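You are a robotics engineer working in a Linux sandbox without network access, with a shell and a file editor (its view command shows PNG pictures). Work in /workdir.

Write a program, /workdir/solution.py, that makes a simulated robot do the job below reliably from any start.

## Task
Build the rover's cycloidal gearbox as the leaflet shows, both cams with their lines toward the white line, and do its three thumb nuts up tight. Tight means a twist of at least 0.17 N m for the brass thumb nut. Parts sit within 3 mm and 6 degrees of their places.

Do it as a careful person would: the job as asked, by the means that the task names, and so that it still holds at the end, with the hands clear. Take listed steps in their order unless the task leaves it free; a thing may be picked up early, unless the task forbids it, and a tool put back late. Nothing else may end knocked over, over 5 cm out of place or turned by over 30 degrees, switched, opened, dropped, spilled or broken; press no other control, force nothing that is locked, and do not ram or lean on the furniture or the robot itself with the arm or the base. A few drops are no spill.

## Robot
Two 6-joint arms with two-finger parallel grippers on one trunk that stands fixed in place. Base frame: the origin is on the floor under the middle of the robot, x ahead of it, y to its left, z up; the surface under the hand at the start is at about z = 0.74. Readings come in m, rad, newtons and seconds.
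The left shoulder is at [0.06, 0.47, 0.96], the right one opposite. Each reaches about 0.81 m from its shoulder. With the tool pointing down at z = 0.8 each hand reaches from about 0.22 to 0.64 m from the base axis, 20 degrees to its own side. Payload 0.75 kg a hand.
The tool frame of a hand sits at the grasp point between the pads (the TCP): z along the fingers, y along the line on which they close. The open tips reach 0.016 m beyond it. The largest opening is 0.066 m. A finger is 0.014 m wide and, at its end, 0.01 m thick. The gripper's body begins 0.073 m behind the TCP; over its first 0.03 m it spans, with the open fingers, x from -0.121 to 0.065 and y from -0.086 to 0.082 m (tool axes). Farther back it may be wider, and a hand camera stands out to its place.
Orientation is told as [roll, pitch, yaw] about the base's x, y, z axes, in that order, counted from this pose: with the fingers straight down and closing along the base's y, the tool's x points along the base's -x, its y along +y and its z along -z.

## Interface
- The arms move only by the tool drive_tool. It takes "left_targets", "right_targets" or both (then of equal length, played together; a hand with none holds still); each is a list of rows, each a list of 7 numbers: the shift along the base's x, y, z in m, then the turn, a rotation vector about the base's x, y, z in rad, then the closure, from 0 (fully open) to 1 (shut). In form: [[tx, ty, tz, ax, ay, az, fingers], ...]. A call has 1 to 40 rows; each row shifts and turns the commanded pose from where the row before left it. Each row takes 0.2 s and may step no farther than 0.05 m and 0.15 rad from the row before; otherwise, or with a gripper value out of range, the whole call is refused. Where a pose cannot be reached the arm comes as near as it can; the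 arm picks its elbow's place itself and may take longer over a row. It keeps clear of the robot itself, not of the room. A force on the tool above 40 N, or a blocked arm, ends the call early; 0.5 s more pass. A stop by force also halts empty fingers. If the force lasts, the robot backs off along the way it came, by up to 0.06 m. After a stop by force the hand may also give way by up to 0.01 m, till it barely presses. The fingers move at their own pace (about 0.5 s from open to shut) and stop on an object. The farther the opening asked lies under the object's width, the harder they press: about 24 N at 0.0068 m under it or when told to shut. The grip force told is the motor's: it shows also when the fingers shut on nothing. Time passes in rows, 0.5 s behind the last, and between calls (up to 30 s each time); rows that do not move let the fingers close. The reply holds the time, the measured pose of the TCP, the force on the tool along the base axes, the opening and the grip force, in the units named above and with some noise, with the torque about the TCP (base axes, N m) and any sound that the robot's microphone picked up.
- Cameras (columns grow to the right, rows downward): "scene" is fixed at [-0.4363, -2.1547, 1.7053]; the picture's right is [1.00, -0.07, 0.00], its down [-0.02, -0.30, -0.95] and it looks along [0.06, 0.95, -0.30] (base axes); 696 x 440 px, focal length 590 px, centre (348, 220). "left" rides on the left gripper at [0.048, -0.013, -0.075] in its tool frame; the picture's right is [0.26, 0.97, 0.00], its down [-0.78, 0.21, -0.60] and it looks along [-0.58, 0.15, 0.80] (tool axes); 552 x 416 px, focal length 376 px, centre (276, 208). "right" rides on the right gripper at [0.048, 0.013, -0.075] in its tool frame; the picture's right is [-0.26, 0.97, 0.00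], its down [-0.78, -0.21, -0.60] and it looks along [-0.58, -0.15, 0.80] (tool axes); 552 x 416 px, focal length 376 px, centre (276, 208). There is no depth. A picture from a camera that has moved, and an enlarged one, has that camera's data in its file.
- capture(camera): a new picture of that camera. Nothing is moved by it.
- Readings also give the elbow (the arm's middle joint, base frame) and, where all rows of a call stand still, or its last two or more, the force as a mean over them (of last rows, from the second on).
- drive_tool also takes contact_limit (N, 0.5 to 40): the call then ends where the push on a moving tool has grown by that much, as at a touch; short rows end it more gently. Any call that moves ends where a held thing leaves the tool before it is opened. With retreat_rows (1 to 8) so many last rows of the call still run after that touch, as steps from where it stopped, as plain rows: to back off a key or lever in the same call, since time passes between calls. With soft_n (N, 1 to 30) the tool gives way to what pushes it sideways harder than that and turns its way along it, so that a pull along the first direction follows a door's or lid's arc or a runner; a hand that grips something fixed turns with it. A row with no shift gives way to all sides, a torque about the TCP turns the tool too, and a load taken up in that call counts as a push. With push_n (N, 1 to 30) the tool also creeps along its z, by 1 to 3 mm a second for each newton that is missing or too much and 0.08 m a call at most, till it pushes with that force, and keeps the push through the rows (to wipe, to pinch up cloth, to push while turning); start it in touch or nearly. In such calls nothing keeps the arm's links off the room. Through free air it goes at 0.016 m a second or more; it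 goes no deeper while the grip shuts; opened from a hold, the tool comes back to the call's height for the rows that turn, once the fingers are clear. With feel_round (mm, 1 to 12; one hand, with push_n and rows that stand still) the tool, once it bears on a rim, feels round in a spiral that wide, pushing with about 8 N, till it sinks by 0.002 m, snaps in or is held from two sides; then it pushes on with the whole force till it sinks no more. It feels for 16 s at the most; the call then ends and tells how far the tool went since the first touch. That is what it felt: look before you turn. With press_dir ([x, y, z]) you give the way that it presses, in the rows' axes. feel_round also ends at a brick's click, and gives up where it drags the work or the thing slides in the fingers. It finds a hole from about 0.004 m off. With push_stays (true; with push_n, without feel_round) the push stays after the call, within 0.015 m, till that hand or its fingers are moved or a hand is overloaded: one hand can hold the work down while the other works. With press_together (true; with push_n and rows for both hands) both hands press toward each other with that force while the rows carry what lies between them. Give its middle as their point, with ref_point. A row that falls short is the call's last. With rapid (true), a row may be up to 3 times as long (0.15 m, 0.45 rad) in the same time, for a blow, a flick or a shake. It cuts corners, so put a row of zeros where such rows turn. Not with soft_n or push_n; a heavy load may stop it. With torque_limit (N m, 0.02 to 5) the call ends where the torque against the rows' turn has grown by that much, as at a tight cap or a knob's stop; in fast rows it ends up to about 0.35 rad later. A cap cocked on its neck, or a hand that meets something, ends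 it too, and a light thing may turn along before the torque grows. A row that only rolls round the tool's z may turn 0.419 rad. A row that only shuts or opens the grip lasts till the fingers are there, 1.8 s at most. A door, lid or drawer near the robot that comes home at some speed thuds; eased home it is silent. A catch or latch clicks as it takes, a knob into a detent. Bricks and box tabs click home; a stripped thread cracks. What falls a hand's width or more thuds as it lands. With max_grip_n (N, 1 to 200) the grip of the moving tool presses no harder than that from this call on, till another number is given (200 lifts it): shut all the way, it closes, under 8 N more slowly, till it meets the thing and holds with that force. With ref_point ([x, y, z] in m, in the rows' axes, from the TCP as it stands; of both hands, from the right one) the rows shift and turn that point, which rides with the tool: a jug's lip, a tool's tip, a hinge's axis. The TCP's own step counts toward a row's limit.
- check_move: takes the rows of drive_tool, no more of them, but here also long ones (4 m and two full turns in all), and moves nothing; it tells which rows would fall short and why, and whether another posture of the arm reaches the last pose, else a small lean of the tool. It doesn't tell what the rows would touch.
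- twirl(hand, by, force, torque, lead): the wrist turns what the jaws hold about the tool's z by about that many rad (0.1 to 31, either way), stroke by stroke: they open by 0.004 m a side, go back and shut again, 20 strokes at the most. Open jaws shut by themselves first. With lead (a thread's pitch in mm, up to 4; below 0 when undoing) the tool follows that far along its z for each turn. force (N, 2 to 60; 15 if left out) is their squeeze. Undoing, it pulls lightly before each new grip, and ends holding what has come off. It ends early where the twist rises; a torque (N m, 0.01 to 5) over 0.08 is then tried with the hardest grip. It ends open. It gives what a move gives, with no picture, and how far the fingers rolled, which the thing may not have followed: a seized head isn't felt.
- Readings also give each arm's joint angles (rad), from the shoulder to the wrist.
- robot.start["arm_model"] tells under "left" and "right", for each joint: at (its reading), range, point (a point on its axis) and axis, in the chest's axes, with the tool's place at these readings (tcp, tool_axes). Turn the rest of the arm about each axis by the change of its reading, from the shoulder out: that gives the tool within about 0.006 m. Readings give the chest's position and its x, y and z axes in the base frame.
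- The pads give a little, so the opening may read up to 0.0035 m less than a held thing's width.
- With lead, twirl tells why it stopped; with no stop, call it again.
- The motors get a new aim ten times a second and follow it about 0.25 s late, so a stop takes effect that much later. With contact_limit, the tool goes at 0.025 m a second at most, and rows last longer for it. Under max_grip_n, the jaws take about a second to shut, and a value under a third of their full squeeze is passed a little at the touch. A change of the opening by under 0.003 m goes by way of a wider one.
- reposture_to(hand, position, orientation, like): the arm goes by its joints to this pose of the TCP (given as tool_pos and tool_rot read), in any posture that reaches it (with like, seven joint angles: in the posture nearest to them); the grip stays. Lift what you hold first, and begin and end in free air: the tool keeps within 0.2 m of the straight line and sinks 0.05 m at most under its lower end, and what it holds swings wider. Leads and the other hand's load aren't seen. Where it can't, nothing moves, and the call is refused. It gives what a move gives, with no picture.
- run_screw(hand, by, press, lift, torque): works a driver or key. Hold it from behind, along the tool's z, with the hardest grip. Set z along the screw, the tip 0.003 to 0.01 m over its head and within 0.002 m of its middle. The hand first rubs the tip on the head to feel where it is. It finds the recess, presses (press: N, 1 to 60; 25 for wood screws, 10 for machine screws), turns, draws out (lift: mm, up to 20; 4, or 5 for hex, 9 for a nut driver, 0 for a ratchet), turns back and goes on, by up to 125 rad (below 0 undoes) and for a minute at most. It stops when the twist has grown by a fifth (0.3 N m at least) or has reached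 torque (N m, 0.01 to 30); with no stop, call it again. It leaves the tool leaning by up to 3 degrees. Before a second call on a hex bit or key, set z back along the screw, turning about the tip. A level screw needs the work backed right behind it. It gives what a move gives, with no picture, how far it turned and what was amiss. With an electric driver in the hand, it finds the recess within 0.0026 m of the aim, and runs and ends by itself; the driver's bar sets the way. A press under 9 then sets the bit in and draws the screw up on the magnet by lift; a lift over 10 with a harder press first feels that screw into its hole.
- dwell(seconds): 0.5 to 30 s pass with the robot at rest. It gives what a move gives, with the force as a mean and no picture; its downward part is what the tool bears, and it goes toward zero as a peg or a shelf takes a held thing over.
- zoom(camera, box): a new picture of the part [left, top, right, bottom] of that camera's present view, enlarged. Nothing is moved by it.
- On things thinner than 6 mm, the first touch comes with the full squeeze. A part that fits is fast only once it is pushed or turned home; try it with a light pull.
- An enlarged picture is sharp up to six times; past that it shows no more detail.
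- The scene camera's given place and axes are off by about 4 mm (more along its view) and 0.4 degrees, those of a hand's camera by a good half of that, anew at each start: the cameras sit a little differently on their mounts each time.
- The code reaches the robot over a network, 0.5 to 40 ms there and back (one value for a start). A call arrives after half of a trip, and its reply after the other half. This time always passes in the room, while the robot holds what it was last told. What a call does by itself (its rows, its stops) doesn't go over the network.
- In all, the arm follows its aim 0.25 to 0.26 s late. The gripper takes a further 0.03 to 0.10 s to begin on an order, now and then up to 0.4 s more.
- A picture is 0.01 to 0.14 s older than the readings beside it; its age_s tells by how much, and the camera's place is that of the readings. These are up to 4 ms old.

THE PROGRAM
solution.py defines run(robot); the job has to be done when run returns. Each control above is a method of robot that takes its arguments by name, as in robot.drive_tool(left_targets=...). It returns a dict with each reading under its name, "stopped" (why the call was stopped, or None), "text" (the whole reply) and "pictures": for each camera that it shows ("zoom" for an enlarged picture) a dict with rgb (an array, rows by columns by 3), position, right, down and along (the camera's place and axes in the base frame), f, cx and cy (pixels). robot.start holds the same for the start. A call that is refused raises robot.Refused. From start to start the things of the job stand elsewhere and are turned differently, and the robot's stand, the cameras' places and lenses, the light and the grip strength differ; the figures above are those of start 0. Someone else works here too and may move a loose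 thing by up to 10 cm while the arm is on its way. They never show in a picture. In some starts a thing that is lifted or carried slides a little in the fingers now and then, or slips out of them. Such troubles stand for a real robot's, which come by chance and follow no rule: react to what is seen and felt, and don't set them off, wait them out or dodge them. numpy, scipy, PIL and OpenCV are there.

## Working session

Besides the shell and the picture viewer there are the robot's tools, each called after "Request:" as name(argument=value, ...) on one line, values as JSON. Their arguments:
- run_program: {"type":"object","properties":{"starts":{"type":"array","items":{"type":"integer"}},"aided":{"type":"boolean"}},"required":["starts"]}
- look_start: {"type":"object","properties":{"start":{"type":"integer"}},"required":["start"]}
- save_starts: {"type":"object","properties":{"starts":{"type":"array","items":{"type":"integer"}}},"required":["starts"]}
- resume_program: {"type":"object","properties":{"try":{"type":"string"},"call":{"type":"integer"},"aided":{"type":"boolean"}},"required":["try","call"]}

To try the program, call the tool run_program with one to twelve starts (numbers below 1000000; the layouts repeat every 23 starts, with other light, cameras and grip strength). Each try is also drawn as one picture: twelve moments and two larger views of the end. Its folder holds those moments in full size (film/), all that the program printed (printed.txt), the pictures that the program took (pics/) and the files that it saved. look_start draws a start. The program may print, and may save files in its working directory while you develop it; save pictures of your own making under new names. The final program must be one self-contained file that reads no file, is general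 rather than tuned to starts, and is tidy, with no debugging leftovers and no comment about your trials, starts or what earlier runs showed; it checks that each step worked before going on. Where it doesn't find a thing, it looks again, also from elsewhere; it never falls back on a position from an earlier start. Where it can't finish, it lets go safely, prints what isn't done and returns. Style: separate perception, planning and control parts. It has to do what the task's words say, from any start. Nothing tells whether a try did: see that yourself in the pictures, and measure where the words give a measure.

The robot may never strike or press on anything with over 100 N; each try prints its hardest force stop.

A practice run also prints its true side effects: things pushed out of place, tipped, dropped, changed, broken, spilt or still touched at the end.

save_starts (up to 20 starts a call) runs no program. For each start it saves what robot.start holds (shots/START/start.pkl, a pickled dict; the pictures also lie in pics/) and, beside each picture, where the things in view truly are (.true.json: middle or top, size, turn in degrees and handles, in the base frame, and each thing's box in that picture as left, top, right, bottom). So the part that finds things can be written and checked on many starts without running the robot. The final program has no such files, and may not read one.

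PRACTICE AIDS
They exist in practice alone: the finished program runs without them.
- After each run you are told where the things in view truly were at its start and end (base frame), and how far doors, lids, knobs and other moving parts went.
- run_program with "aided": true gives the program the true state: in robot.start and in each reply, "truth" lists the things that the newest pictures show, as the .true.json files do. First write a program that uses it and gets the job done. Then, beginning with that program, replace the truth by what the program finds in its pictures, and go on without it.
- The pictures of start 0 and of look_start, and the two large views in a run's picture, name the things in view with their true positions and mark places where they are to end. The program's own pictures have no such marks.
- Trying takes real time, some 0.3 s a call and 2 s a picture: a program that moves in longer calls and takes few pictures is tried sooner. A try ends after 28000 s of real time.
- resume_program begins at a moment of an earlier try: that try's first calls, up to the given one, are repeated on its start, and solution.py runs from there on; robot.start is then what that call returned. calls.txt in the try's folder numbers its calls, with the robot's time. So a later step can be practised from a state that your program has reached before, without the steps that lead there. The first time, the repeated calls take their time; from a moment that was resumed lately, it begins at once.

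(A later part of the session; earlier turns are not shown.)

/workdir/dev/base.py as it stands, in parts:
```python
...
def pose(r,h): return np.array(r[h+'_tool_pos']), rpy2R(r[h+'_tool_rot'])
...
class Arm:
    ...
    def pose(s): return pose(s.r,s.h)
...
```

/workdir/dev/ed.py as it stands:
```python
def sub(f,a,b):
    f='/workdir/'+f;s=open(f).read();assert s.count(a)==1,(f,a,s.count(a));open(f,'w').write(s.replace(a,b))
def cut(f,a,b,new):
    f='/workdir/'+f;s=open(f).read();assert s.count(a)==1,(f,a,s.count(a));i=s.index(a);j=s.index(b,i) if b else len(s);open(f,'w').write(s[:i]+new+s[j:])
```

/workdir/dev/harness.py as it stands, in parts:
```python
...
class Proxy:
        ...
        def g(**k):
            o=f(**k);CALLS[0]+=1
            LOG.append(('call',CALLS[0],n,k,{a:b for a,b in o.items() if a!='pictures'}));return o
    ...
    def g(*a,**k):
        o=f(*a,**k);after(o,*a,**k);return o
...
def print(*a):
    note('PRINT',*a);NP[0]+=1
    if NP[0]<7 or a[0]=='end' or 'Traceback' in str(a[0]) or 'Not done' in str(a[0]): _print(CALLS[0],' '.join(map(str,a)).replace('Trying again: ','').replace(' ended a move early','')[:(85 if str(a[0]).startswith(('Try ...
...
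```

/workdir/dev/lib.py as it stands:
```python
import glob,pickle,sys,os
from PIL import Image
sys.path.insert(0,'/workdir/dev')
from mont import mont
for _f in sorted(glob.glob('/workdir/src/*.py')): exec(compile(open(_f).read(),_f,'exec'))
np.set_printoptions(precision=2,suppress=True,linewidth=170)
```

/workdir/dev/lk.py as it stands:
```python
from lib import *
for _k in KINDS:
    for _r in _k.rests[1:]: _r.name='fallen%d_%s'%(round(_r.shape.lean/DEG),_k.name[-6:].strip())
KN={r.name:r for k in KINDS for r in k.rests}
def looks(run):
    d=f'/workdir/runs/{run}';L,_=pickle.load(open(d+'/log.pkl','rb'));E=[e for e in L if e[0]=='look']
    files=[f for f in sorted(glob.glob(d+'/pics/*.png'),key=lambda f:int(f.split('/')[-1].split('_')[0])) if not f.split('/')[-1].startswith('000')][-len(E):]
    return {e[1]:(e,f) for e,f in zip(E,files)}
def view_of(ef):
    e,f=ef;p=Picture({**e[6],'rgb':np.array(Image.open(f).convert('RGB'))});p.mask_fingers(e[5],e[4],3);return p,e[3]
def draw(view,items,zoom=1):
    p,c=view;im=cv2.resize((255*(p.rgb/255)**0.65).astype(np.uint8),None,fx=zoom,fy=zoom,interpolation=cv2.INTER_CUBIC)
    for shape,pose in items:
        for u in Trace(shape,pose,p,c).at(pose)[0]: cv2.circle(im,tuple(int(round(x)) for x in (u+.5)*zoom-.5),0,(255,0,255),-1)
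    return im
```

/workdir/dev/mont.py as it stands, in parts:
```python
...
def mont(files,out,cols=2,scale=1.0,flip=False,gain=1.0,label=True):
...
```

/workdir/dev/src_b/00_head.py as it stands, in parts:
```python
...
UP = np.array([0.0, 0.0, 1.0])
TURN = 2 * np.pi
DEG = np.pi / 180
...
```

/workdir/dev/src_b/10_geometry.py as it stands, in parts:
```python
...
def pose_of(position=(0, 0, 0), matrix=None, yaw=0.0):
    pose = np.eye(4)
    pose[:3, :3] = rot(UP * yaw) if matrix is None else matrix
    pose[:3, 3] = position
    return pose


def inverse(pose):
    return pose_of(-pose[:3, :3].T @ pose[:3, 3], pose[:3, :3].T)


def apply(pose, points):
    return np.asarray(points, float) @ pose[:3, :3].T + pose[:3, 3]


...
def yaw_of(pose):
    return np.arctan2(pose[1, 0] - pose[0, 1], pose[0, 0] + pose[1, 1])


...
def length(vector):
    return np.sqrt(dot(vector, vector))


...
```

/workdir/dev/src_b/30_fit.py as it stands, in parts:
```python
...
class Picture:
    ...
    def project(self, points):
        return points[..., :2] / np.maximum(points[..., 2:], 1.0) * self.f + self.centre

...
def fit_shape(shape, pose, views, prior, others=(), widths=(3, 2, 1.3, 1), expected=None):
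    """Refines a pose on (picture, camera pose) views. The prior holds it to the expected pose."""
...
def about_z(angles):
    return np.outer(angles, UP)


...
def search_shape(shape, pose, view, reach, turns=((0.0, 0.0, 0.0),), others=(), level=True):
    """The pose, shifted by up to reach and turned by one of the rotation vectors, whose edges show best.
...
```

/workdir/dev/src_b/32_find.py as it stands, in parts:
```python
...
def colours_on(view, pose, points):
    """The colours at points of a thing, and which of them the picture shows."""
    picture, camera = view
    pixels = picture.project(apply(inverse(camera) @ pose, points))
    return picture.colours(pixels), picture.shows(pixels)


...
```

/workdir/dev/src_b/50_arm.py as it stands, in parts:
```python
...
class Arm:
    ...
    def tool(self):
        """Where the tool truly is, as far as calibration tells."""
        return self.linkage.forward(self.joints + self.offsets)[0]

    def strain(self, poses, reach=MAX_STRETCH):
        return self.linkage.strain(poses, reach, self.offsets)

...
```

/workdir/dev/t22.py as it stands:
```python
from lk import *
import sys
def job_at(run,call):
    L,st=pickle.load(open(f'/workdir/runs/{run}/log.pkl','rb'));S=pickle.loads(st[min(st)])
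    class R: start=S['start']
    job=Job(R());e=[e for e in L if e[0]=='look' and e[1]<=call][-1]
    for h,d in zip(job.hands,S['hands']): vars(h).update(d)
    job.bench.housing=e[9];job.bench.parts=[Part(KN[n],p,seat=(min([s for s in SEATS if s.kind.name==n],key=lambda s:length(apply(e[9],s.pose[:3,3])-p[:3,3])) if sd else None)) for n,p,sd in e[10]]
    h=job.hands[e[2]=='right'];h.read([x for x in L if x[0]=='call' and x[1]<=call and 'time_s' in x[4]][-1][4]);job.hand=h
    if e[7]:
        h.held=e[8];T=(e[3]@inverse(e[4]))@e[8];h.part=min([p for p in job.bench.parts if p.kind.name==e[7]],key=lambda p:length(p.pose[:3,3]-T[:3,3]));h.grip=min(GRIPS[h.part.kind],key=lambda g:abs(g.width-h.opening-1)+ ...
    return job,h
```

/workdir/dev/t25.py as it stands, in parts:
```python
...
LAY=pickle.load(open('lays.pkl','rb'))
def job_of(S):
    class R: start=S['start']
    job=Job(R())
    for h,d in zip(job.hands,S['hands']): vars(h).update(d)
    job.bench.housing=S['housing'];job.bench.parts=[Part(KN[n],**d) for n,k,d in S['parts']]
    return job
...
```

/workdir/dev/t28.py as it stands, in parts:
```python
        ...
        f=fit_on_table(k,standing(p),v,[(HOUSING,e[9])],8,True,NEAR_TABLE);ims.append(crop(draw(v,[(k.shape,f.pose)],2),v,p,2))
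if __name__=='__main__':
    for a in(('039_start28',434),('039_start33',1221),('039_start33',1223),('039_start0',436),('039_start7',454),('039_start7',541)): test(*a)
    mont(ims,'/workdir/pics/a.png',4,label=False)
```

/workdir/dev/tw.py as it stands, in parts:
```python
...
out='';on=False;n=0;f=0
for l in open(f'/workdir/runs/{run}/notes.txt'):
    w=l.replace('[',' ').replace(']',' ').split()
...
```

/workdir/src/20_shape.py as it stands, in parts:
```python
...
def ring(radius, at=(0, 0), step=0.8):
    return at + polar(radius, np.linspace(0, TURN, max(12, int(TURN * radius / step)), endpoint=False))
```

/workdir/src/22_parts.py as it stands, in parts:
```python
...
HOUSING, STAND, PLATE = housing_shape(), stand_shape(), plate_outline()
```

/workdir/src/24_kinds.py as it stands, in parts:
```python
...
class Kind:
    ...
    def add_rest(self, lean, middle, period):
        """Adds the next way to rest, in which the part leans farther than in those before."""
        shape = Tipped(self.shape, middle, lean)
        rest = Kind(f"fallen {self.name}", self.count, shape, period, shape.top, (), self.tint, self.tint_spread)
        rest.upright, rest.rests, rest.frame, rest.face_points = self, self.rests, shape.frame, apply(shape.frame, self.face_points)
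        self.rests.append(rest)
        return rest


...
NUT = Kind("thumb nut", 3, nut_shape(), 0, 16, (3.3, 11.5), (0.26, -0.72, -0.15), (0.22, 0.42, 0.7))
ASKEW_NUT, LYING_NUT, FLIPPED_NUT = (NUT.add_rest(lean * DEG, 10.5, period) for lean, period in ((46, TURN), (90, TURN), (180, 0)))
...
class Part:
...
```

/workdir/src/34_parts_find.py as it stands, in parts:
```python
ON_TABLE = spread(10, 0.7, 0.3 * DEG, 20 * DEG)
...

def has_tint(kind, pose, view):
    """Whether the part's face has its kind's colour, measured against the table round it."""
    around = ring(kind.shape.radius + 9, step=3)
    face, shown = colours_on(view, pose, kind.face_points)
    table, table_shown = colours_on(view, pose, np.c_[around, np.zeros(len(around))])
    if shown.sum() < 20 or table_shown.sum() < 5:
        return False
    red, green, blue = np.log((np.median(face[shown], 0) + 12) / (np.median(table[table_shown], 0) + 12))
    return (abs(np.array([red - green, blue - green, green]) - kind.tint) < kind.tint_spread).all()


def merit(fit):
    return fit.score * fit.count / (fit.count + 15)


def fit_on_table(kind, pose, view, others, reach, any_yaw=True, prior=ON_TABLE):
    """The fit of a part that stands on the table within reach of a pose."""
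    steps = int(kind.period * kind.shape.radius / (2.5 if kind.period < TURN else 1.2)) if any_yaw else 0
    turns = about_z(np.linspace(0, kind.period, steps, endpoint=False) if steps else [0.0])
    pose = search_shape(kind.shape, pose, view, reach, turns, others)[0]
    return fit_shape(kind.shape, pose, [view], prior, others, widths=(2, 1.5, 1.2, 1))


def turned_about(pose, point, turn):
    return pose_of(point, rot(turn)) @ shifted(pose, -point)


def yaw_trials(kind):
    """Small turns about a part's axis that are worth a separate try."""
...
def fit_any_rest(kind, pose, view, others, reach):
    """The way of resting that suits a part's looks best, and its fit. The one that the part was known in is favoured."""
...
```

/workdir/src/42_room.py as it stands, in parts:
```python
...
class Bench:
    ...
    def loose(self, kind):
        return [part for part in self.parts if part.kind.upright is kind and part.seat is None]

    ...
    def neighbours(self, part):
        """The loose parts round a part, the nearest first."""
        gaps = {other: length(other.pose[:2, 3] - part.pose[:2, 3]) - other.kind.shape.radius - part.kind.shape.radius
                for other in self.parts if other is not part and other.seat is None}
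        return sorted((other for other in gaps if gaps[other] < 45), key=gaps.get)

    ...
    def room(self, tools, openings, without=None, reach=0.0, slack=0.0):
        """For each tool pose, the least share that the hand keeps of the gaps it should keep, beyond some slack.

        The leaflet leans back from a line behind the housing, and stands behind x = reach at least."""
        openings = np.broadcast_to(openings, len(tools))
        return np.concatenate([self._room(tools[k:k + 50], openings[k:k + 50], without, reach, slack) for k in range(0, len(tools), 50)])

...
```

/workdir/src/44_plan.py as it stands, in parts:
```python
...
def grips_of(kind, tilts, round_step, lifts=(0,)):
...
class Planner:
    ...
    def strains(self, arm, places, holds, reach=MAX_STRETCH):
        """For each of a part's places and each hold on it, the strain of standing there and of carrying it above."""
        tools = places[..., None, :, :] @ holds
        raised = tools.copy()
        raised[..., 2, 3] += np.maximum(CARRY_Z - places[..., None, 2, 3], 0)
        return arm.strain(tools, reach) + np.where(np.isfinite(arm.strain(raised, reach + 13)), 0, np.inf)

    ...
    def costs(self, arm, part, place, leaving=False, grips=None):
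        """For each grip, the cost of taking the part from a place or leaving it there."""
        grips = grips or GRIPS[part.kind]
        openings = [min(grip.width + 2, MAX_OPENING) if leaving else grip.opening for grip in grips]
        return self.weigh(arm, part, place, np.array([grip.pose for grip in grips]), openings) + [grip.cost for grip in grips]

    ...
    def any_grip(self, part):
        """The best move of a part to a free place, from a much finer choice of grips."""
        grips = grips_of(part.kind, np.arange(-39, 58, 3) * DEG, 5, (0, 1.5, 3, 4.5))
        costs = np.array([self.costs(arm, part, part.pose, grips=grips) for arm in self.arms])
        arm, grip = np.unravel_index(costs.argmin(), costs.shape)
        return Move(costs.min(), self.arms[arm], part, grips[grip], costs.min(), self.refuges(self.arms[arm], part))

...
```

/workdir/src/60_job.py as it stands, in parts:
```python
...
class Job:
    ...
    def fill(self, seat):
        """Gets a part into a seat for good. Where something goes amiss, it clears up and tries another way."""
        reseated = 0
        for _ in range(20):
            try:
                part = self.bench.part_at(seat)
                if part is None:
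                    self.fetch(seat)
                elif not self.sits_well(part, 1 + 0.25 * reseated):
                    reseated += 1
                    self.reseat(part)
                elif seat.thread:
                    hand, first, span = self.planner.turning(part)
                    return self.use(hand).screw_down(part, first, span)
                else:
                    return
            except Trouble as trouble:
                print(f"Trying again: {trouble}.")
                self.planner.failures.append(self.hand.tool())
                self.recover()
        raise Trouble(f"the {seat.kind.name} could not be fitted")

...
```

Request:
run_program(starts=[0,1,4,5,7,8])

```text
start 0: the program ran to its end; ended at 868 s after 255 calls; force stops 0; side effects: none; picture: runs/040_start0/film.png
truly, at the start (base frame, m): ball bearing middle [0.329, -0.073, 0.744], turned 72.0 degrees; orange lobed disc middle [0.398, 0.292, 0.744], turned 38.0 degrees; red cam middle [0.395, -0.195, 0.744], turned -34.0 degrees; ball bearing middle [0.514, -0.304, 0.744], turned -61.0 degrees; blue lobed disc middle [0.49, -0.219, 0.744], turned 167.0 degrees; white roller middle [0.478, 0.301, 0.751], turned 126.0 degrees; white roller middle [0.567, 0.367, 0.751], turned 75.0 degrees; white roller middle [0.519, 0.246, 0.751], turned -129.0 degrees; white roller middle [0.321, 0.126, 0.751], turned 136.0 degrees; white roller middle [0.548, 0.123, 0.751], turned -97.0 degrees; white roller middle [0.648, 0.239, 0.751], turned 3.0 degrees; white roller middle [0.373, 0.077, 0.751], turned -170.0 degrees; output hub middle [0.431, 0.158, 0.763], turned -77.0 degrees; green gearbox cover middle [0.402, -0.416, 0.744], turned 160.0 degrees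; brass thumb nut middle [0.607, 0.016, 0.748], turned -168.0 degrees; brass thumb nut middle [0.362, 0.18, 0.748], turned 2.0 degrees
truly, at the end (base frame, m): ball bearing middle [0.329, -0.073, 0.744], turned 72.0 degrees; orange lobed disc middle [0.398, 0.292, 0.744], turned 38.0 degrees; ball bearing middle [0.514, -0.304, 0.744], turned -61.0 degrees; blue lobed disc middle [0.49, -0.219, 0.744], turned 167.0 degrees; output hub middle [0.431, 0.158, 0.763], turned -77.0 degrees; green gearbox cover middle [0.402, -0.416, 0.744], turned 160.0 degrees; brass thumb nut middle [0.639, 0.022, 0.748], turned 33.0 degrees; brass thumb nut middle [0.312, -0.258, 0.748], turned 35.0 degrees; brass thumb nut middle [0.431, -0.309, 0.748], turned -45.0 degrees; gearbox leaflet middle [0.768, -0.059, 0.873], turned -81.0 degrees
119 the fallen90_mb nut is not where it was seen.
125 the fallen90_mb nut is no longer where it was seen.
135 the grip on the fallen90_mb nut is not as wide as the part.
174 thumb nut ['90_', '90_', '90_', '90_', '90_', '90_'] True thumb nut False
184 drop failed the left arm: stopped in row 10 (left hand): the held thing left the tool; the commanded pose is now the measured one
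233 there is no room to take hold of the fallen180_mb nut.
234 there is no room to take hold of the fallen180_mb nut.
255 Not done the thumb nut could not be fitted

start 1: the program ran to its end; ended at 692 s after 251 calls; force stops 0; side effects: none; picture: runs/040_start1/film.png
truly, at the start (base frame, m): gold cam middle [0.549, -0.134, 0.744], turned 163.0 degrees; ball bearing middle [0.322, 0.073, 0.744], turned -142.0 degrees; orange lobed disc middle [0.321, 0.289, 0.744], turned -61.0 degrees; red cam middle [0.401, 0.188, 0.744], turned 38.0 degrees; ball bearing middle [0.368, -0.289, 0.744], turned 153.0 degrees; blue lobed disc middle [0.489, -0.212, 0.744], turned 93.0 degrees; white roller middle [0.451, 0.128, 0.751], turned -108.0 degrees; white roller middle [0.56, 0.127, 0.751], turned 87.0 degrees; white roller middle [0.644, 0.238, 0.751], turned -99.0 degrees; white roller middle [0.475, 0.312, 0.751], turned 172.0 degrees; white roller middle [0.373, 0.015, 0.751], turned -149.0 degrees; white roller middle [0.525, 0.119, 0.751], turned 98.0 degrees; white roller middle [0.44, 0.212, 0.751], turned -47.0 degrees; output hub middle [0.516, 0.239, 0.763], turned -120.0 degrees; green gearbox cover middle [0.55, -0.373, 0.744], turned -162.0 degrees; brass thumb nut middle [0.367, -0.048, 0.748], turned -79.0 degrees
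truly, at the end (base frame, m): orange lobed disc middle [0.321, 0.289, 0.744], turned -61.0 degrees; red cam middle [0.401, 0.188, 0.744], turned 38.0 degrees; ball bearing middle [0.368, -0.289, 0.744], turned 153.0 degrees; white roller middle [0.56, 0.127, 0.751], turned 87.0 degrees; white roller middle [0.644, 0.238, 0.751], turned -99.0 degrees; white roller middle [0.446, 0.297, 0.748], turned 36.0 degrees; white roller middle [0.525, 0.119, 0.751], turned 98.0 degrees; white roller middle [0.44, 0.212, 0.751], turned -47.0 degrees; output hub middle [0.516, 0.239, 0.763], turned -120.0 degrees; green gearbox cover middle [0.55, -0.373, 0.744], turned -162.0 degrees; brass thumb nut middle [0.613, 0.042, 0.748], turned -166.0 degrees
106 drop failed the left arm cannot reach a pose
155 thumb nut ['180', '90_'] True thumb nut False
205 thumb nut ['180', '90_'] True thumb nut False
229 there is no room to take hold of the fallen90_roller.
230 there is no room to take hold of the fallen90_roller.
231 there is no room to take hold of the fallen90_roller.
232 there is no room to take hold of the fallen90_roller.
233 there is no room to take hold of the fallen90_roller.
251 Not done the left hand does not get free

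start 4: the program ran to its end; ended at 799 s after 234 calls; force stops 0; side effects: none; picture: runs/040_start4/film.png
truly, at the start (base frame, m): gold cam middle [0.514, -0.139, 0.744], turned 120.0 degrees; ball bearing middle [0.517, 0.305, 0.744], turned 77.0 degrees; orange lobed disc middle [0.608, 0.346, 0.744], turned -136.0 degrees; red cam middle [0.576, -0.065, 0.744], turned 103.0 degrees; ball bearing middle [0.326, -0.233, 0.744], turned -58.0 degrees; blue lobed disc middle [0.59, -0.155, 0.744], turned -34.0 degrees; white roller middle [0.386, 0.344, 0.751], turned 66.0 degrees; white roller middle [0.367, 0.144, 0.751], turned 104.0 degrees; white roller middle [0.405, 0.146, 0.751], turned -99.0 degrees; white roller middle [0.392, 0.187, 0.751], turned -65.0 degrees; white roller middle [0.65, 0.107, 0.751], turned -21.0 degrees; white roller middle [0.502, 0.175, 0.751], turned 115.0 degrees; white roller middle [0.312, 0.378, 0.751], turned -18.0 degrees; output hub middle [0.412, 0.452, 0.763], turned 39.0 degrees; green gearbox cover middle [0.488, -0.375, 0.744], turned -36.0 degrees; brass thumb nut middle [0.306, 0.028, 0.748], turned 31.0 degrees
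truly, at the end (base frame, m): gold cam middle [0.514, -0.139, 0.744], turned 120.0 degrees; orange lobed disc middle [0.608, 0.346, 0.744], turned -136.0 degrees; red cam middle [0.576, -0.065, 0.744], turned 103.0 degrees; ball bearing middle [0.326, -0.233, 0.744], turned -58.0 degrees; blue lobed disc middle [0.59, -0.155, 0.744], turned -34.0 degrees; white roller middle [0.65, 0.107, 0.751], turned -21.0 degrees; output hub middle [0.412, 0.452, 0.763], turned 39.0 degrees; green gearbox cover middle [0.488, -0.375, 0.744], turned -36.0 degrees; brass thumb nut middle [0.449, -0.104, 0.748], turned 117.0 degrees
138 the grip on the fallen90_mb nut is not as wide as the part.
158 thumb nut ['180', '90_', '90_'] True thumb nut False
191 thumb nut ['90_'] True thumb nut False
205 there is no room to take hold of the fallen180_mb nut.
206 there is no room to take hold of the fallen180_mb nut.
207 there is no room to take hold of the fallen180_mb nut.
209 there is no room to take hold of the fallen180_mb nut.
210 there is no room to take hold of the fallen180_mb nut.
234 Not done the right hand does not get free

start 5: the program ran to its end; ended at 1223 s after 494 calls; force stops 0; side effects: none; picture: runs/040_start5/film.png
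truly, at the start (base frame, m): gold cam middle [0.507, 0.317, 0.744], turned -7.0 degrees; ball bearing middle [0.319, -0.024, 0.744], turned -19.0 degrees; orange lobed disc middle [0.528, 0.162, 0.744], turned -102.0 degrees; red cam middle [0.511, -0.175, 0.744], turned 24.0 degrees; blue lobed disc middle [0.587, 0.053, 0.744], turned -120.0 degrees; white roller middle [0.439, 0.364, 0.751], turned 36.0 degrees; white roller middle [0.555, 0.354, 0.751], turned 91.0 degrees; white roller middle [0.308, 0.042, 0.751], turned 147.0 degrees; output hub middle [0.491, 0.258, 0.763], turned 169.0 degrees; green gearbox cover middle [0.388, -0.284, 0.744], turned 126.0 degrees; brass thumb nut middle [0.444, 0.132, 0.748], turned -64.0 degrees; brass thumb nut middle [0.361, -0.128, 0.748], turned 85.0 degrees; brass thumb nut middle [0.61, -0.073, 0.748], turned 171.0 degrees; gearbox leaflet middle [0.766, -0.061, 0.873], turned -83.0 degrees
truly, at the end (base frame, m): gold cam middle [0.507, 0.317, 0.744], turned -7.0 degrees; red cam middle [0.511, -0.175, 0.744], turned 24.0 degrees; ball bearing middle [0.382, 0.198, 0.744], turned 167.0 degrees; blue lobed disc middle [0.587, 0.053, 0.744], turned -120.0 degrees; white roller middle [0.28, 0.24, 0.751], turned 78.0 degrees; white roller middle [0.439, 0.364, 0.751], turned 36.0 degrees; white roller middle [0.385, 0.343, 0.751], turned 54.0 degrees; white roller middle [0.404, 0.252, 0.751], turned 117.0 degrees; output hub middle [0.491, 0.258, 0.763], turned 169.0 degrees; green gearbox cover middle [0.388, -0.284, 0.744], turned 126.0 degrees; brass thumb nut middle [0.286, -0.124, 0.748], turned -57.0 degrees; brass thumb nut middle [0.498, -0.329, 0.748], turned -78.0 degrees
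159 thumb nut ['180', '90_'] True thumb nut False
205 thumb nut ['180', '90_'] True thumb nut False
267 thumb nut ['180', '90_', '90_'] True thumb nut False
284 roller [] True roller False
305 the fallen180_mb nut is no longer where it was seen.
355 thumb nut ['180', '180', '90_', '90_'] True thumb nut False
400 the fallen90_roller is no longer where it was seen.
433 the fallen90_roller is no longer where it was seen.
492 roller ['90_', '90_'] True roller True
494 end 1223.2 cpu 321

start 7: the program ran to its end; ended at 1210 s after 529 calls; force stops 0; side effects: none; picture: runs/040_start7/film.png
truly, at the start (base frame, m): gold cam middle [0.538, 0.048, 0.744], turned 42.0 degrees; ball bearing middle [0.455, 0.174, 0.744], turned 10.0 degrees; orange lobed disc middle [0.249, 0.114, 0.744], turned -106.0 degrees; red cam middle [0.456, -0.286, 0.744], turned -20.0 degrees; ball bearing middle [0.312, -0.316, 0.744], turned -124.0 degrees; blue lobed disc middle [0.261, -0.166, 0.744], turned 90.0 degrees; white roller middle [0.337, 0.231, 0.751], turned -95.0 degrees; white roller middle [0.291, 0.238, 0.751], turned -32.0 degrees; white roller middle [0.31, 0.294, 0.751], turned 162.0 degrees; white roller middle [0.393, 0.042, 0.751], turned -70.0 degrees; white roller middle [0.434, 0.314, 0.751], turned 150.0 degrees; white roller middle [0.46, 0.038, 0.751], turned -62.0 degrees; white roller middle [0.529, 0.13, 0.751], turned 55.0 degrees; output hub middle [0.541, -0.038, 0.763], turned -91.0 degrees; green gearbox cover middle [0.432, -0.457, 0.744], turned -67.0 degrees; brass thumb nut middle [0.327, 0.076, 0.748], turned -170.0 degrees
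truly, at the end (base frame, m): orange lobed disc middle [0.249, 0.114, 0.744], turned -106.0 degrees; red cam middle [0.446, -0.261, 0.744], turned -29.0 degrees; ball bearing middle [0.312, -0.316, 0.744], turned -124.0 degrees; blue lobed disc middle [0.261, -0.166, 0.744], turned 90.0 degrees; white roller middle [0.266, -0.069, 0.748], turned -98.0 degrees; white roller middle [0.393, 0.042, 0.751], turned -70.0 degrees; white roller middle [0.529, 0.13, 0.751], turned 55.0 degrees; output hub middle [0.541, -0.038, 0.763], turned -91.0 degrees; green gearbox cover middle [0.432, -0.457, 0.744], turned -67.0 degrees; brass thumb nut middle [0.392, 0.202, 0.748], turned 77.0 degrees; brass thumb nut middle [0.504, -0.307, 0.748], turned -47.0 degrees; brass thumb nut middle [0.327, 0.082, 0.748], turned 89.0 degrees
123 the left arm: stopped in row 8 (left hand): the held thing left the tool; the command
131 thumb nut ['180'] True thumb nut False
174 thumb nut ['180', '90_', '90_'] True thumb nut False
224 thumb nut ['180', '90_'] True thumb nut False
529 Not done the roller could not be fitted

start 8: the program ran to its end; ended at 992 s after 367 calls; force stops 0; side effects: none; picture: runs/040_start8/film.png
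truly, at the start (base frame, m): gold cam middle [0.32, -0.183, 0.744], turned -106.0 degrees; ball bearing middle [0.356, 0.251, 0.744], turned 107.0 degrees; orange lobed disc middle [0.588, -0.071, 0.744], turned -73.0 degrees; ball bearing middle [0.358, -0.257, 0.744], turned 82.0 degrees; blue lobed disc middle [0.357, -0.364, 0.744], turned 171.0 degrees; white roller middle [0.42, 0.096, 0.751], turned 88.0 degrees; white roller middle [0.426, 0.359, 0.751], turned -13.0 degrees; white roller middle [0.411, 0.15, 0.751], turned -10.0 degrees; white roller middle [0.292, 0.266, 0.751], turned 25.0 degrees; white roller middle [0.563, 0.057, 0.751], turned 70.0 degrees; white roller middle [0.404, 0.211, 0.751], turned 165.0 degrees; white roller middle [0.4, 0.313, 0.751], turned -62.0 degrees; output hub middle [0.48, 0.255, 0.763], turned 92.0 degrees; green gearbox cover middle [0.518, -0.406, 0.744], turned -64.0 degrees; brass thumb nut middle [0.399, -0.19, 0.748], turned 15.0 degrees; brass thumb nut middle [0.573, -0.168, 0.748], turned 177.0 degrees
truly, at the end (base frame, m): orange lobed disc middle [0.588, -0.071, 0.744], turned -73.0 degrees; ball bearing middle [0.358, -0.257, 0.744], turned 82.0 degrees; blue lobed disc middle [0.357, -0.364, 0.744], turned 171.0 degrees; output hub middle [0.48, 0.255, 0.763], turned 92.0 degrees; green gearbox cover middle [0.518, -0.406, 0.744], turned -64.0 degrees; brass thumb nut middle [0.399, -0.19, 0.748], turned 15.0 degrees; brass thumb nut middle [0.45, -0.236, 0.748], turned 31.0 degrees; gearbox leaflet middle [0.765, -0.028, 0.873], turned -98.0 degrees; orange filament reel middle [0.82, 0.41, 0.771], turned -110.0 degrees
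218 thumb nut ['180', '90_', '90_', '90_', '90_'] True thumb nut False
226 drop failed the right arm: stopped in row 9 (right hand): the held thing left the tool; the commanded pose is now the measured one
319 the left arm: stopped in row 10 (left hand): the held thing left the tool; the comman
328 thumb nut ['90_', '90_', '90_', '90_', '90_'] True thumb nut False
346 there is no room to take hold of the fallen90_roller.
347 there is no room to take hold of the fallen90_roller.
348 there is no room to take hold of the fallen90_roller.
349 there is no room to take hold of the fallen90_roller.
367 Not done the roller could not be fitted
```

```bash
cd /workdir; f(){ grep -E "DROP|MOVE|LOOKFOR|PRINT|locate|opening 0|held" runs/040_start$1/notes.txt | awk -v a=$2 -v b=$3 '$1>=a && $1<=b' | sed 's/  */ /g; s/Trying again: //' | cut -c1-105; }; f 0 100 174 | grep -v "held\|locate [a-eg-z]"; echo; f 0 225 234;  echo; f 4 196 206 | grep -v locate; echo; f 1 215 229 | grep -v "locate"; echo; f 8 336 346 | grep -v "locate"
```

```text
107 opening 0.00 23.30 24.30
109 DROP thumb nut [434.97 74.42] lean 25
115 LOOKFOR thumb nut [435.37 75.02] fallen90_mb nut [423.49 90.6 ] False
115 MOVE fallen90_mb nut left tilt 0 cost 30.04 w 24.20 stage [423. 91.] t=263
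117 locate fallen90_ 0.55 509 [ 8.79 -7.4 0. ] -73.4 
119 locate fallen90_ 0.14 491 [2.61 1.4 0. ] -8.3 
119 PRINT the fallen90_mb nut is not where it was seen.
120 MOVE fallen90_mb nut left tilt -30 cost 3.65 w 24.20 stage [432. 83.] t=296
123 locate fallen90_ 0.23 402 [-1.96 -1.1 0. ] 0.3 
125 locate fallen90_ 0.40 210 [ 4.73 9.25 -0. ] -179.8 
125 PRINT the fallen90_mb nut is no longer where it was seen.
128 LOOKFOR thumb nut [432.28 83.2 ] fallen90_mb nut [376.93 137.94] False
128 MOVE fallen90_mb nut left tilt -30 cost 3.62 w 24.20 stage [377. 138.] t=331
130 locate fallen90_ 0.68 512 [-3.52 1.26 0.02] -157.7 
133 locate fallen90_ 0.42 402 [ 0.97 -0.73 -0.01] -10.9 
135 opening 0.00 15.90 23.70
135 PRINT the grip on the fallen90_mb nut is not as wide as the part.
137 MOVE fallen90_mb nut right tilt 42 cost 6.40 w 24.20 stage [374. 138.] t=110
141 locate fallen90_ 0.79 450 [-5.8 -2.73 -0.02] -94.8 
141 MOVE fallen90_mb nut left tilt 0 cost 30.06 w 24.20 stage [369. 136.] t=383
145 locate fallen90_ 0.94 491 [1.69 1.59 0.01] 4.0 
147 locate fallen90_ 0.95 484 [0.03 0.02 0.02] 0.1 
149 opening 0.00 23.60 24.00
156 MOVE fallen90_mb nut right tilt 36 cost 6.84 w 24.20 stage [315. 76.] t=409
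159 locate fallen90_ 0.92 463 [-2.2 -0.31 -0.07] 0.6 
162 locate fallen90_ 0.92 472 [-0.26 -0.32 -0.06] -0.2 
164 opening 0.00 23.40 23.90

233 LOOKFOR thumb nut [ 434.62 -315.6 ] fallen180_mb nut [638.9 29.1] False
233 PRINT there is no room to take hold of the fallen180_mb nut.
234 PRINT there is no room to take hold of the fallen180_mb nut.

198 opening 0.00 23.60 26.50
199 held 0.95 364 [ 0.17 -0.02 -0.16] [ 0.06 -0.02 0. ]
200 DROP thumb nut [ 430.7 -208.73] lean 19
205 LOOKFOR thumb nut [ 430.82 -208.23] fallen180_mb nut [ 443.45 -102.36] False
205 PRINT there is no room to take hold of the fallen180_mb nut.
206 PRINT there is no room to take hold of the fallen180_mb nut.

215 DROP roller [425.84 325.39] lean 19
229 LOOKFOR roller [425.73 322.44] fallen90_roller [763.31 224.41] False
229 PRINT there is no room to take hold of the fallen90_roller.

336 opening 0.00 14.90 21.80
337 held 0.93 262 [ 0.41 -0.1 0.15] [ 0.64 0.36 -0.28]
338 DROP roller [527.93 128.01] lean 20
343 LOOKFOR roller [527.38 127.74] roller [568.48 99.7 ] False
343 MOVE fallen90_roller left tilt 42 cost 11.41 w 25.09 stage [718. 171.] t=792
346 PRINT there is no room to take hold of the fallen90_roller.
```

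```bash
cd /workdir/dev && cat > t30.py <<'EOF'
from lk import *
def show(run,calls,R=32,z=2,n=4,size=300):
    K=looks(run);ims=[];cs=sorted(K)
    for c in calls:
        c=min(cs,key=lambda x:abs(x-c));e=K[c][0];v=view_of(K[c]);nxt=K[cs[min(cs.index(c)+1,len(cs)-1)]][0]
        P=[(KN[n],p) for n,p,sd in nxt[10] if n.startswith('fallen')] or [(KN[n],p) for n,p,sd in e[10] if n.startswith('fallen')]
        im=draw(v,[(k.shape,p) for k,p in P],z)
        if R and P:
            q=apply(inverse(v[1]),P[-1][1][:3,3]+UP*9);u=(v[0].project(q)+.5)*z;r=int(R*v[0].f/q[2]*z)
            im=cv2.resize(cv2.getRectSubPix(im,(2*r,2*r),tuple(map(float,u))),(size,size),interpolation=cv2.INTER_AREA)
        else: im=cv2.resize(im,(size*4//3,size) if not R else (size,size),interpolation=cv2.INTER_AREA)
        cv2.putText(im,str(c),(4,16),0,0.5,(255,255,0));ims.append(im)
    return ims
if __name__=='__main__':
    mont(show('040_start0',(115,117,119,128,130,133,141,145)),'/workdir/pics/a.png',4,label=False)
EOF
python t30.py
```

```text
(no output)
```

View /workdir/pics/a.png

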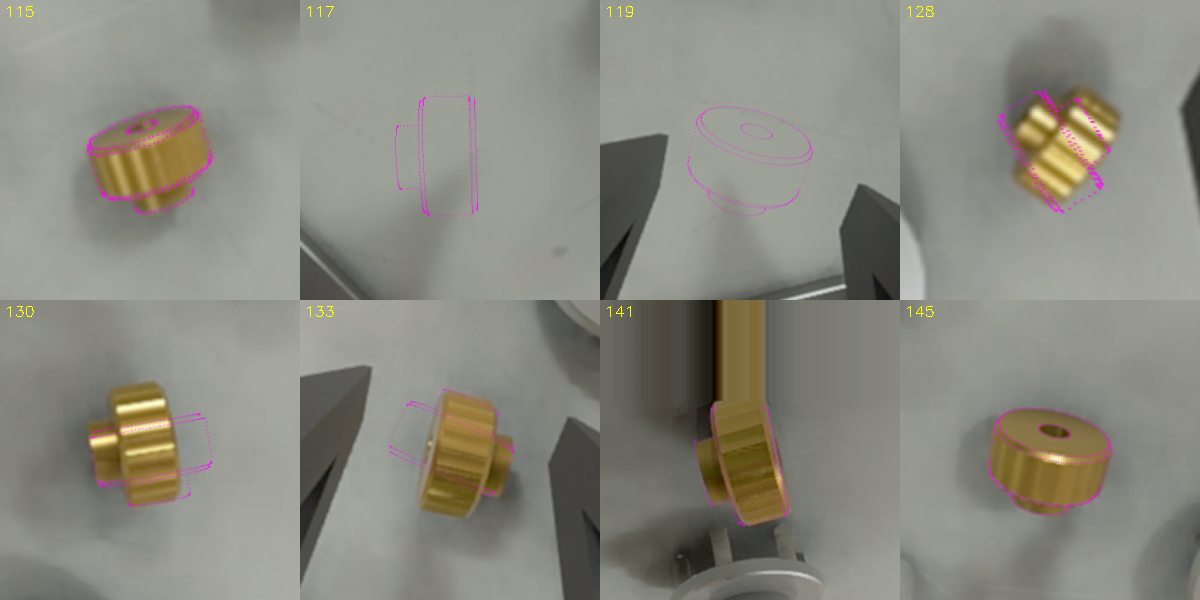

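```bash
cd /workdir/dev && cat > t31.py <<'EOF'
from t22 import *
from t30 import show
for run,call,kind,xy in(('040_start0',233,FLIPPED_NUT,(638.9,29.1)),('040_start4',205,FLIPPED_NUT,(443.45,-102.36))):
    job,h=job_at(run,call);p=Part(kind,pose_of((*xy,740)));job.bench.parts.append(p);H=job.bench.housing
    print(run,'housing',H[:2,3].round(),'yaw %d'%(yaw_of(H)/DEG),'rel',apply(inverse(H),p.pose[:3,3]).round(),[(o.kind.name,(o.pose[:2,3]-xy).round()) for o in job.bench.neighbours(p)])
    grips=grips_of(kind,np.arange(-39,58,3)*DEG,5,(0,1.5,3,4.5));holds=np.array([g.pose for g in grips])
    for a in job.hands:
        s=job.planner.strains(a,p.pose,holds);ok=np.isfinite(s);s2=a.strain(p.pose@holds)
        if ok.any():
            for op in (34,28):
                r=job.bench.room(p.pose@holds[ok],op,p,xy[0]+20);g=[g for g,o in zip(grips,ok) if o][r.argmax()];print(a.side,op,ok.sum(),np.isfinite(s2).sum(),'room %.2f'%r.max(),'tilt %d'%(np.arccos(-g.pose[2,2])/DEG),g.tip)
        else: print(a.side,'unreachable',np.isfinite(s2).sum())
mont(show('040_start0',(233,),0,1,size=416)+show('040_start4',(205,),0,1,size=416),'/workdir/pics/a.png',2,label=False)
EOF
python t31.py
```

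```text
040_start0 housing [450. -46.] yaw -89 rel [-73. 190. -56.] []
left unreachable 0
right unreachable 0
040_start4 housing [446.   1.] yaw -89 rel [104.  -2. -56.] []
left 34 355 368 room 0.00 tilt 39 1.2
left 28 355 368 room 0.00 tilt 39 1.2
right 34 5735 5766 room 0.00 tilt 39 1.2
right 28 5735 5766 room 0.00 tilt 39 1.2
```

View /workdir/pics/a.png

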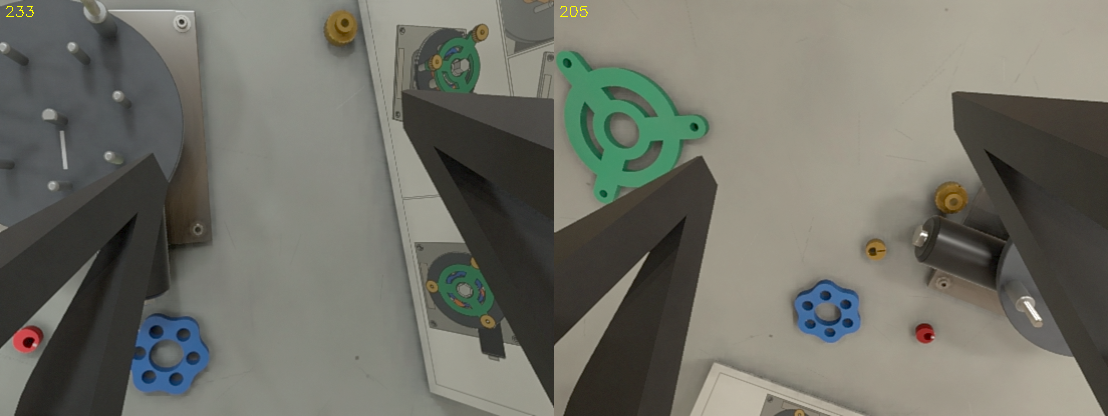

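```bash
cd /workdir/dev && cat > t32.py <<'EOF'
from t25 import *
R=[]
for s,S in LAY.items():
    H=S['housing']
    for n,k,d in S['parts']:
        xy=d['pose'][:2,3];R.append((min(length(xy-(60,470)),length(xy-(60,-470))),s,n[:6],xy.round(),(xy-H[:2,3]).round(),H[:2,3].round(),STAND.room(apply(inverse(H),d['pose'][:3,3]*[1,1,0]+[0,0,740]))-KN[n].shape.radius))
for r in sorted(R,key=lambda r:-r[0])[:10]: print('%d'%r[0],*r[1:6])
print()
for r in sorted(R,key=lambda r:r[6])[:8]: print('%.0f'%r[6],*r[1:6])
print([tuple(S['housing'][:2,3].round().astype(int).tolist())+(round(yaw_of(S['housing'])/DEG),) for S in LAY.values()])
job=job_of(LAY[3])
for p in job.bench.loose(NUT):
    print(p.pose[:2,3].round(),min(job.planner.costs(a,p,p.pose).min() for a in job.hands),job.planner.any_grip(p).cost)
EOF
python t32.py
```

```text
724 10 output [662. -67.] [165. -71.] [497.   4.]
721 3 roller [672.  88.] [173. 194.] [ 499. -106.]
708 0 thumb  [607.  20.] [157.  65.] [450. -45.]
701 1 thumb  [613.  38.] [112.  42.] [501.  -5.]
693 10 thumb  [ 669. -138.] [ 172. -143.] [497.   4.]
686 4 roller [644. 109.] [199. 108.] [445.   1.]
684 3 roller [597. -45.] [98. 61.] [ 499. -106.]
684 3 thumb  [ 653. -130.] [155. -24.] [ 499. -106.]
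679 10 ball b [649. 131.] [152. 126.] [497.   4.]
675 5 thumb  [611. -78.] [158. -73.] [453.  -6.]

-0 3 thumb  [ 496. -212.] [  -3. -106.] [ 499. -106.]
-0 10 roller [409.  86.] [-89.  82.] [497.   4.]
9 3 roller [597. -45.] [98. 61.] [ 499. -106.]
11 2 red ca [ 467. -212.] [  70. -118.] [398. -94.]
16 4 gold c [ 505. -134.] [  60. -135.] [445.   1.]
16 1 gold c [ 552. -143.] [  51. -138.] [501.  -5.]
16 11 blue d [344. -76.] [-106. -126.] [450.  50.]
16 6 blue d [ 480. -145.] [  80. -146.] [400.   1.]
[(450, -45, -89), (501, -5, -90), (398, -94, -89), (499, -106, -91), (445, 1, -90), (453, -6, -91), (400, 1, -90), (401, -98, -90), (452, -52, -90), (498, 51, -90), (497, 4, -90), (450, 50, -90)]
[ 653. -130.] 1.6775820427449357 1.509936874547998
[ 342. -245.] 0.0044444521161695946 0.0044444521161695946
[ 496. -212.] 1.1980307397839223 1.1980307397839223
```

```bash
cd /workdir/dev && cat > t33.py <<'EOF'
from t25 import *
job=job_of(LAY[4]);H=job.bench.housing
for kind in (NUT,FLIPPED_NUT):
  for rel in ((106,-3),(104,-2),(100,-3),(104,3)):
    p=Part(kind,pose_of(apply(H,(*rel,-56))));job.bench.parts=[p];m=job.planner.any_grip(p);T=p.pose@m.grip.pose
    print(kind.name,rel,'%.1f'%m.cost,m.grip.tip,'z',(inverse(H)@T)[:3,2],'y',(inverse(H)@T)[:3,1])
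EOF
python t33.py
```

```text
thumb nut (106, -3) 0.8 6.0 z [-0.18  0.25 -0.95] y [-0.82 -0.57  0.  ]
thumb nut (104, -2) inf 6.0 z [-0.   -0.63 -0.78] y [-1.  0.  0.]
thumb nut (100, -3) inf 6.0 z [-0.   -0.63 -0.78] y [-1.  0.  0.]
thumb nut (104, 3) inf 6.0 z [-0.   -0.63 -0.78] y [-1.  0.  0.]
fallen180_mb nut (106, -3) 2.8 5.7 z [-0.18  0.25 -0.95] y [-0.82 -0.57  0.  ]
fallen180_mb nut (104, -2) inf 1.2 z [-0.   -0.63 -0.78] y [-1.  0.  0.]
fallen180_mb nut (100, -3) inf 1.2 z [-0.   -0.63 -0.78] y [-1.  0.  0.]
fallen180_mb nut (104, 3) inf 1.2 z [-0.   -0.63 -0.78] y [-1.  0.  0.]
```

```bash
cd /workdir && cat > /tmp/e6.py <<'EOF'
import sys;sys.path.insert(0,'/workdir/dev')
from ed import *
cut('src/34_parts_find.py','''def fit_on_table(''','''def turned_about(''','''def fit_on_table(kind, pose, view, others, reach, any_yaw=True, prior=ON_TABLE):
    """The fit of a part that stands on the table within reach of a pose."""
    steps = int(kind.period * kind.shape.radius / (2.5 if kind.period < TURN else 1.2)) if any_yaw else 0
    turns = about_z(np.linspace(0, kind.period, steps, endpoint=False) if steps else [0.0])
    if kind is kind.upright:
        start = search_shape(kind.shape, pose, view, reach, turns, others)[0]
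    else:
        starts = [search_shape(kind.shape, pose, view, reach, some, others) for some in np.array_split(turns[::2], 1 + steps // 6)]
        start = max(starts, key=lambda each: each[1] * tinted_share(kind, each[0], view) ** 2)[0]
    return fit_shape(kind.shape, start, [view], prior, others, widths=(2, 1.5, 1.2, 1))


''')
cut('src/34_parts_find.py','''def has_tint(''','''def merit(''','''def tints(kind, pose, view):
    """The tint at each point of the part's face that the view shows, measured against the table round it."""
    around = ring(kind.shape.radius + 9, step=3)
    face, shown = colours_on(view, pose, kind.face_points)
    table, table_shown = colours_on(view, pose, np.c_[around, np.zeros(len(around))])
    if shown.sum() < 20 or table_shown.sum() < 5:
        return np.full((1, 3), np.nan)
    red, green, blue = np.log((face[shown] + 12) / (np.median(table[table_shown], 0) + 12)).T
    return np.c_[red - green, blue - green, green]


def has_tint(kind, pose, view):
    return (abs(np.median(tints(kind, pose, view), 0) - kind.tint) < kind.tint_spread).all()


def tinted_share(kind, pose, view):
    """The share of the part's face whose colour lies toward its kind's rather than the table's."""
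    way = np.array(kind.tint) / np.array(kind.tint_spread) ** 2
    return np.mean(tints(kind, pose, view) @ way > 0.3 * way @ kind.tint)


''')
sub('src/24_kinds.py','''        rest.upright, rest.rests, rest.frame, rest.face_points = self, self.rests, shape.frame, apply(shape.frame, self.face_points)
''','''        rest.upright, rest.rests, rest.frame = self, self.rests, shape.frame
        rest.face_points = apply(shape.frame, 0.88 * self.shape.points[::4] + 0.12 * UP * middle)
''')
EOF
python /tmp/e6.py && cd dev && cat > t34.py <<'EOF'
from lk import *
import time,re
rng=np.random.default_rng(0);ims=[]
for s in (0,1,4,5,7,8):
    run=f'040_start{s}';K=looks(run);cs=[int(l.split()[0]) for l in open(f'/workdir/runs/{run}/notes.txt') if ' locate fallen90' in l]
    for c in sorted(set(cs)):
        e=K[c][0];v=view_of(K[c]);tool=e[3]@inverse(e[4]);P=[(KN[n],p) for n,p,sd in e[10] if n.startswith('fallen90')]
        if not P or e[5]<45: continue
        k,p=min(P,key=lambda x:length(x[1][:2,3]-tool[:2,3]));t=time.time()
        k2,f=fit_any_rest(k,p,v,[(HOUSING,e[9])],14);sh=tinted_share(k2,f.pose,v)
        print(s,c,k.name[-3:],k2.name[6:9],'%.2f %.2f %ds'%(f.score,sh,time.time()-t),end=' | ')
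        if f.score<0.8:
            im=draw(v,[(k2.shape,f.pose)],2);q=apply(inverse(v[1]),p[:3,3]+UP*9);u=(v[0].project(q)+.5)*2;r=int(35*v[0].f/q[2]*2)
            im=cv2.resize(cv2.getRectSubPix(im,(2*r,2*r),tuple(map(float,u))),(220,220),interpolation=cv2.INTER_AREA);cv2.putText(im,'%d/%d %.2f'%(s,c,f.score),(4,16),0,0.5,(255,255,0));ims.append(im)
mont(ims,'/workdir/pics/a.png',5,label=False)
EOF
python t34.py
```

```text
0 117 nut 90_ 0.11 0.00 4s | 0 123 nut 90_ 0.23 0.00 5s | 0 125 nut 90_ 0.31 0.00 1s | 0 130 nut 90_ 0.90 0.99 3s | 0 141 nut 90_ 0.79 0.91 12s | 0 145 nut 90_ 0.94 1.00 7s | 0 159 nut 90_ 0.92 0.99 14s | 1 140 nut 90_ 0.87 1.00 9s | 1 190 nut 90_ 0.87 1.00 3s | 4 133 nut 90_ 0.86 1.00 1s | 4 144 nut 90_ 0.90 1.00 2s | 4 177 nut 90_ 0.88 1.00 2s | 5 143 nut 90_ 0.85 1.00 2s | 5 191 nut 90_ 0.86 1.00 2s | 5 238 nut 90_ 0.96 1.00 5s | 5 253 nut 90_ 0.82 1.00 2s | 5 325 nut 90_ 0.94 1.00 2s | 5 339 nut 90_ 0.87 1.00 2s | 5 397 ler 90_ 0.40 0.00 1s | 5 400 ler 90_ 0.41 0.24 0s | 5 431 ler 90_ 0.36 0.00 1s | 5 433 ler  0.41 0.05 0s | 7 155 nut 90_ 0.94 1.00 2s | 7 157 nut 90_ 0.92 1.00 1s | 7 207 nut 90_ 0.93 1.00 3s | 7 242 ler 90_ 0.91 0.48 0s | 7 259 ler 90_ 0.92 0.45 0s | 7 273 ler 90_ 0.60 0.65 1s | 7 287 ler 90_ 0.93 0.31 1s | 7 301 ler 90_ 0.95 0.37 0s | 7 315 ler 90_ 0.90 0.31 1s | 7 329 ler 90_ 0.89 0.29 0s | 7 344 ler 90_ 0.93 0.48 0s | 7 359 ler 90_ 0.88 0.33 1s | 7 374 ler 90_ 0.94 0.34 0s | 7 389 ler 90_ 0.88 0.32 1s | 7 403 ler 90_ 0.92 0.33 0s | 7 417 ler 90_ 0.91 0.38 0s | 7 433 ler 90_ 0.94 0.33 0s | 7 447 ler 90_ 0.94 0.36 0s | 7 462 ler 90_ 0.91 0.31 0s | 7 476 ler 90_ 0.90 0.29 0s | 7 490 ler 90_ 0.92 0.33 0s | 7 504 ler 90_ 0.93 0.32 0s | 7 518 ler 90_ 0.93 0.33 0s | 8 169 nut 90_ 0.89 1.00 2s | 8 172 nut 90_ 0.93 0.93 1s | 8 186 nut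 90_ 0.93 1.00 1s | 8 202 nut 90_ 0.95 1.00 1s | 8 251 nut 90_ 0.93 1.00 1s | 8 268 nut 90_ 0.95 1.00 2s | 8 284 nut 90_ 0.94 1.00 1s | 8 298 nut 90_ 0.95 1.00 1s | 8 312 nut 90_ 0.94 1.00 1s | 8 346 ler 90_ 0.54 0.04 1s | 
```

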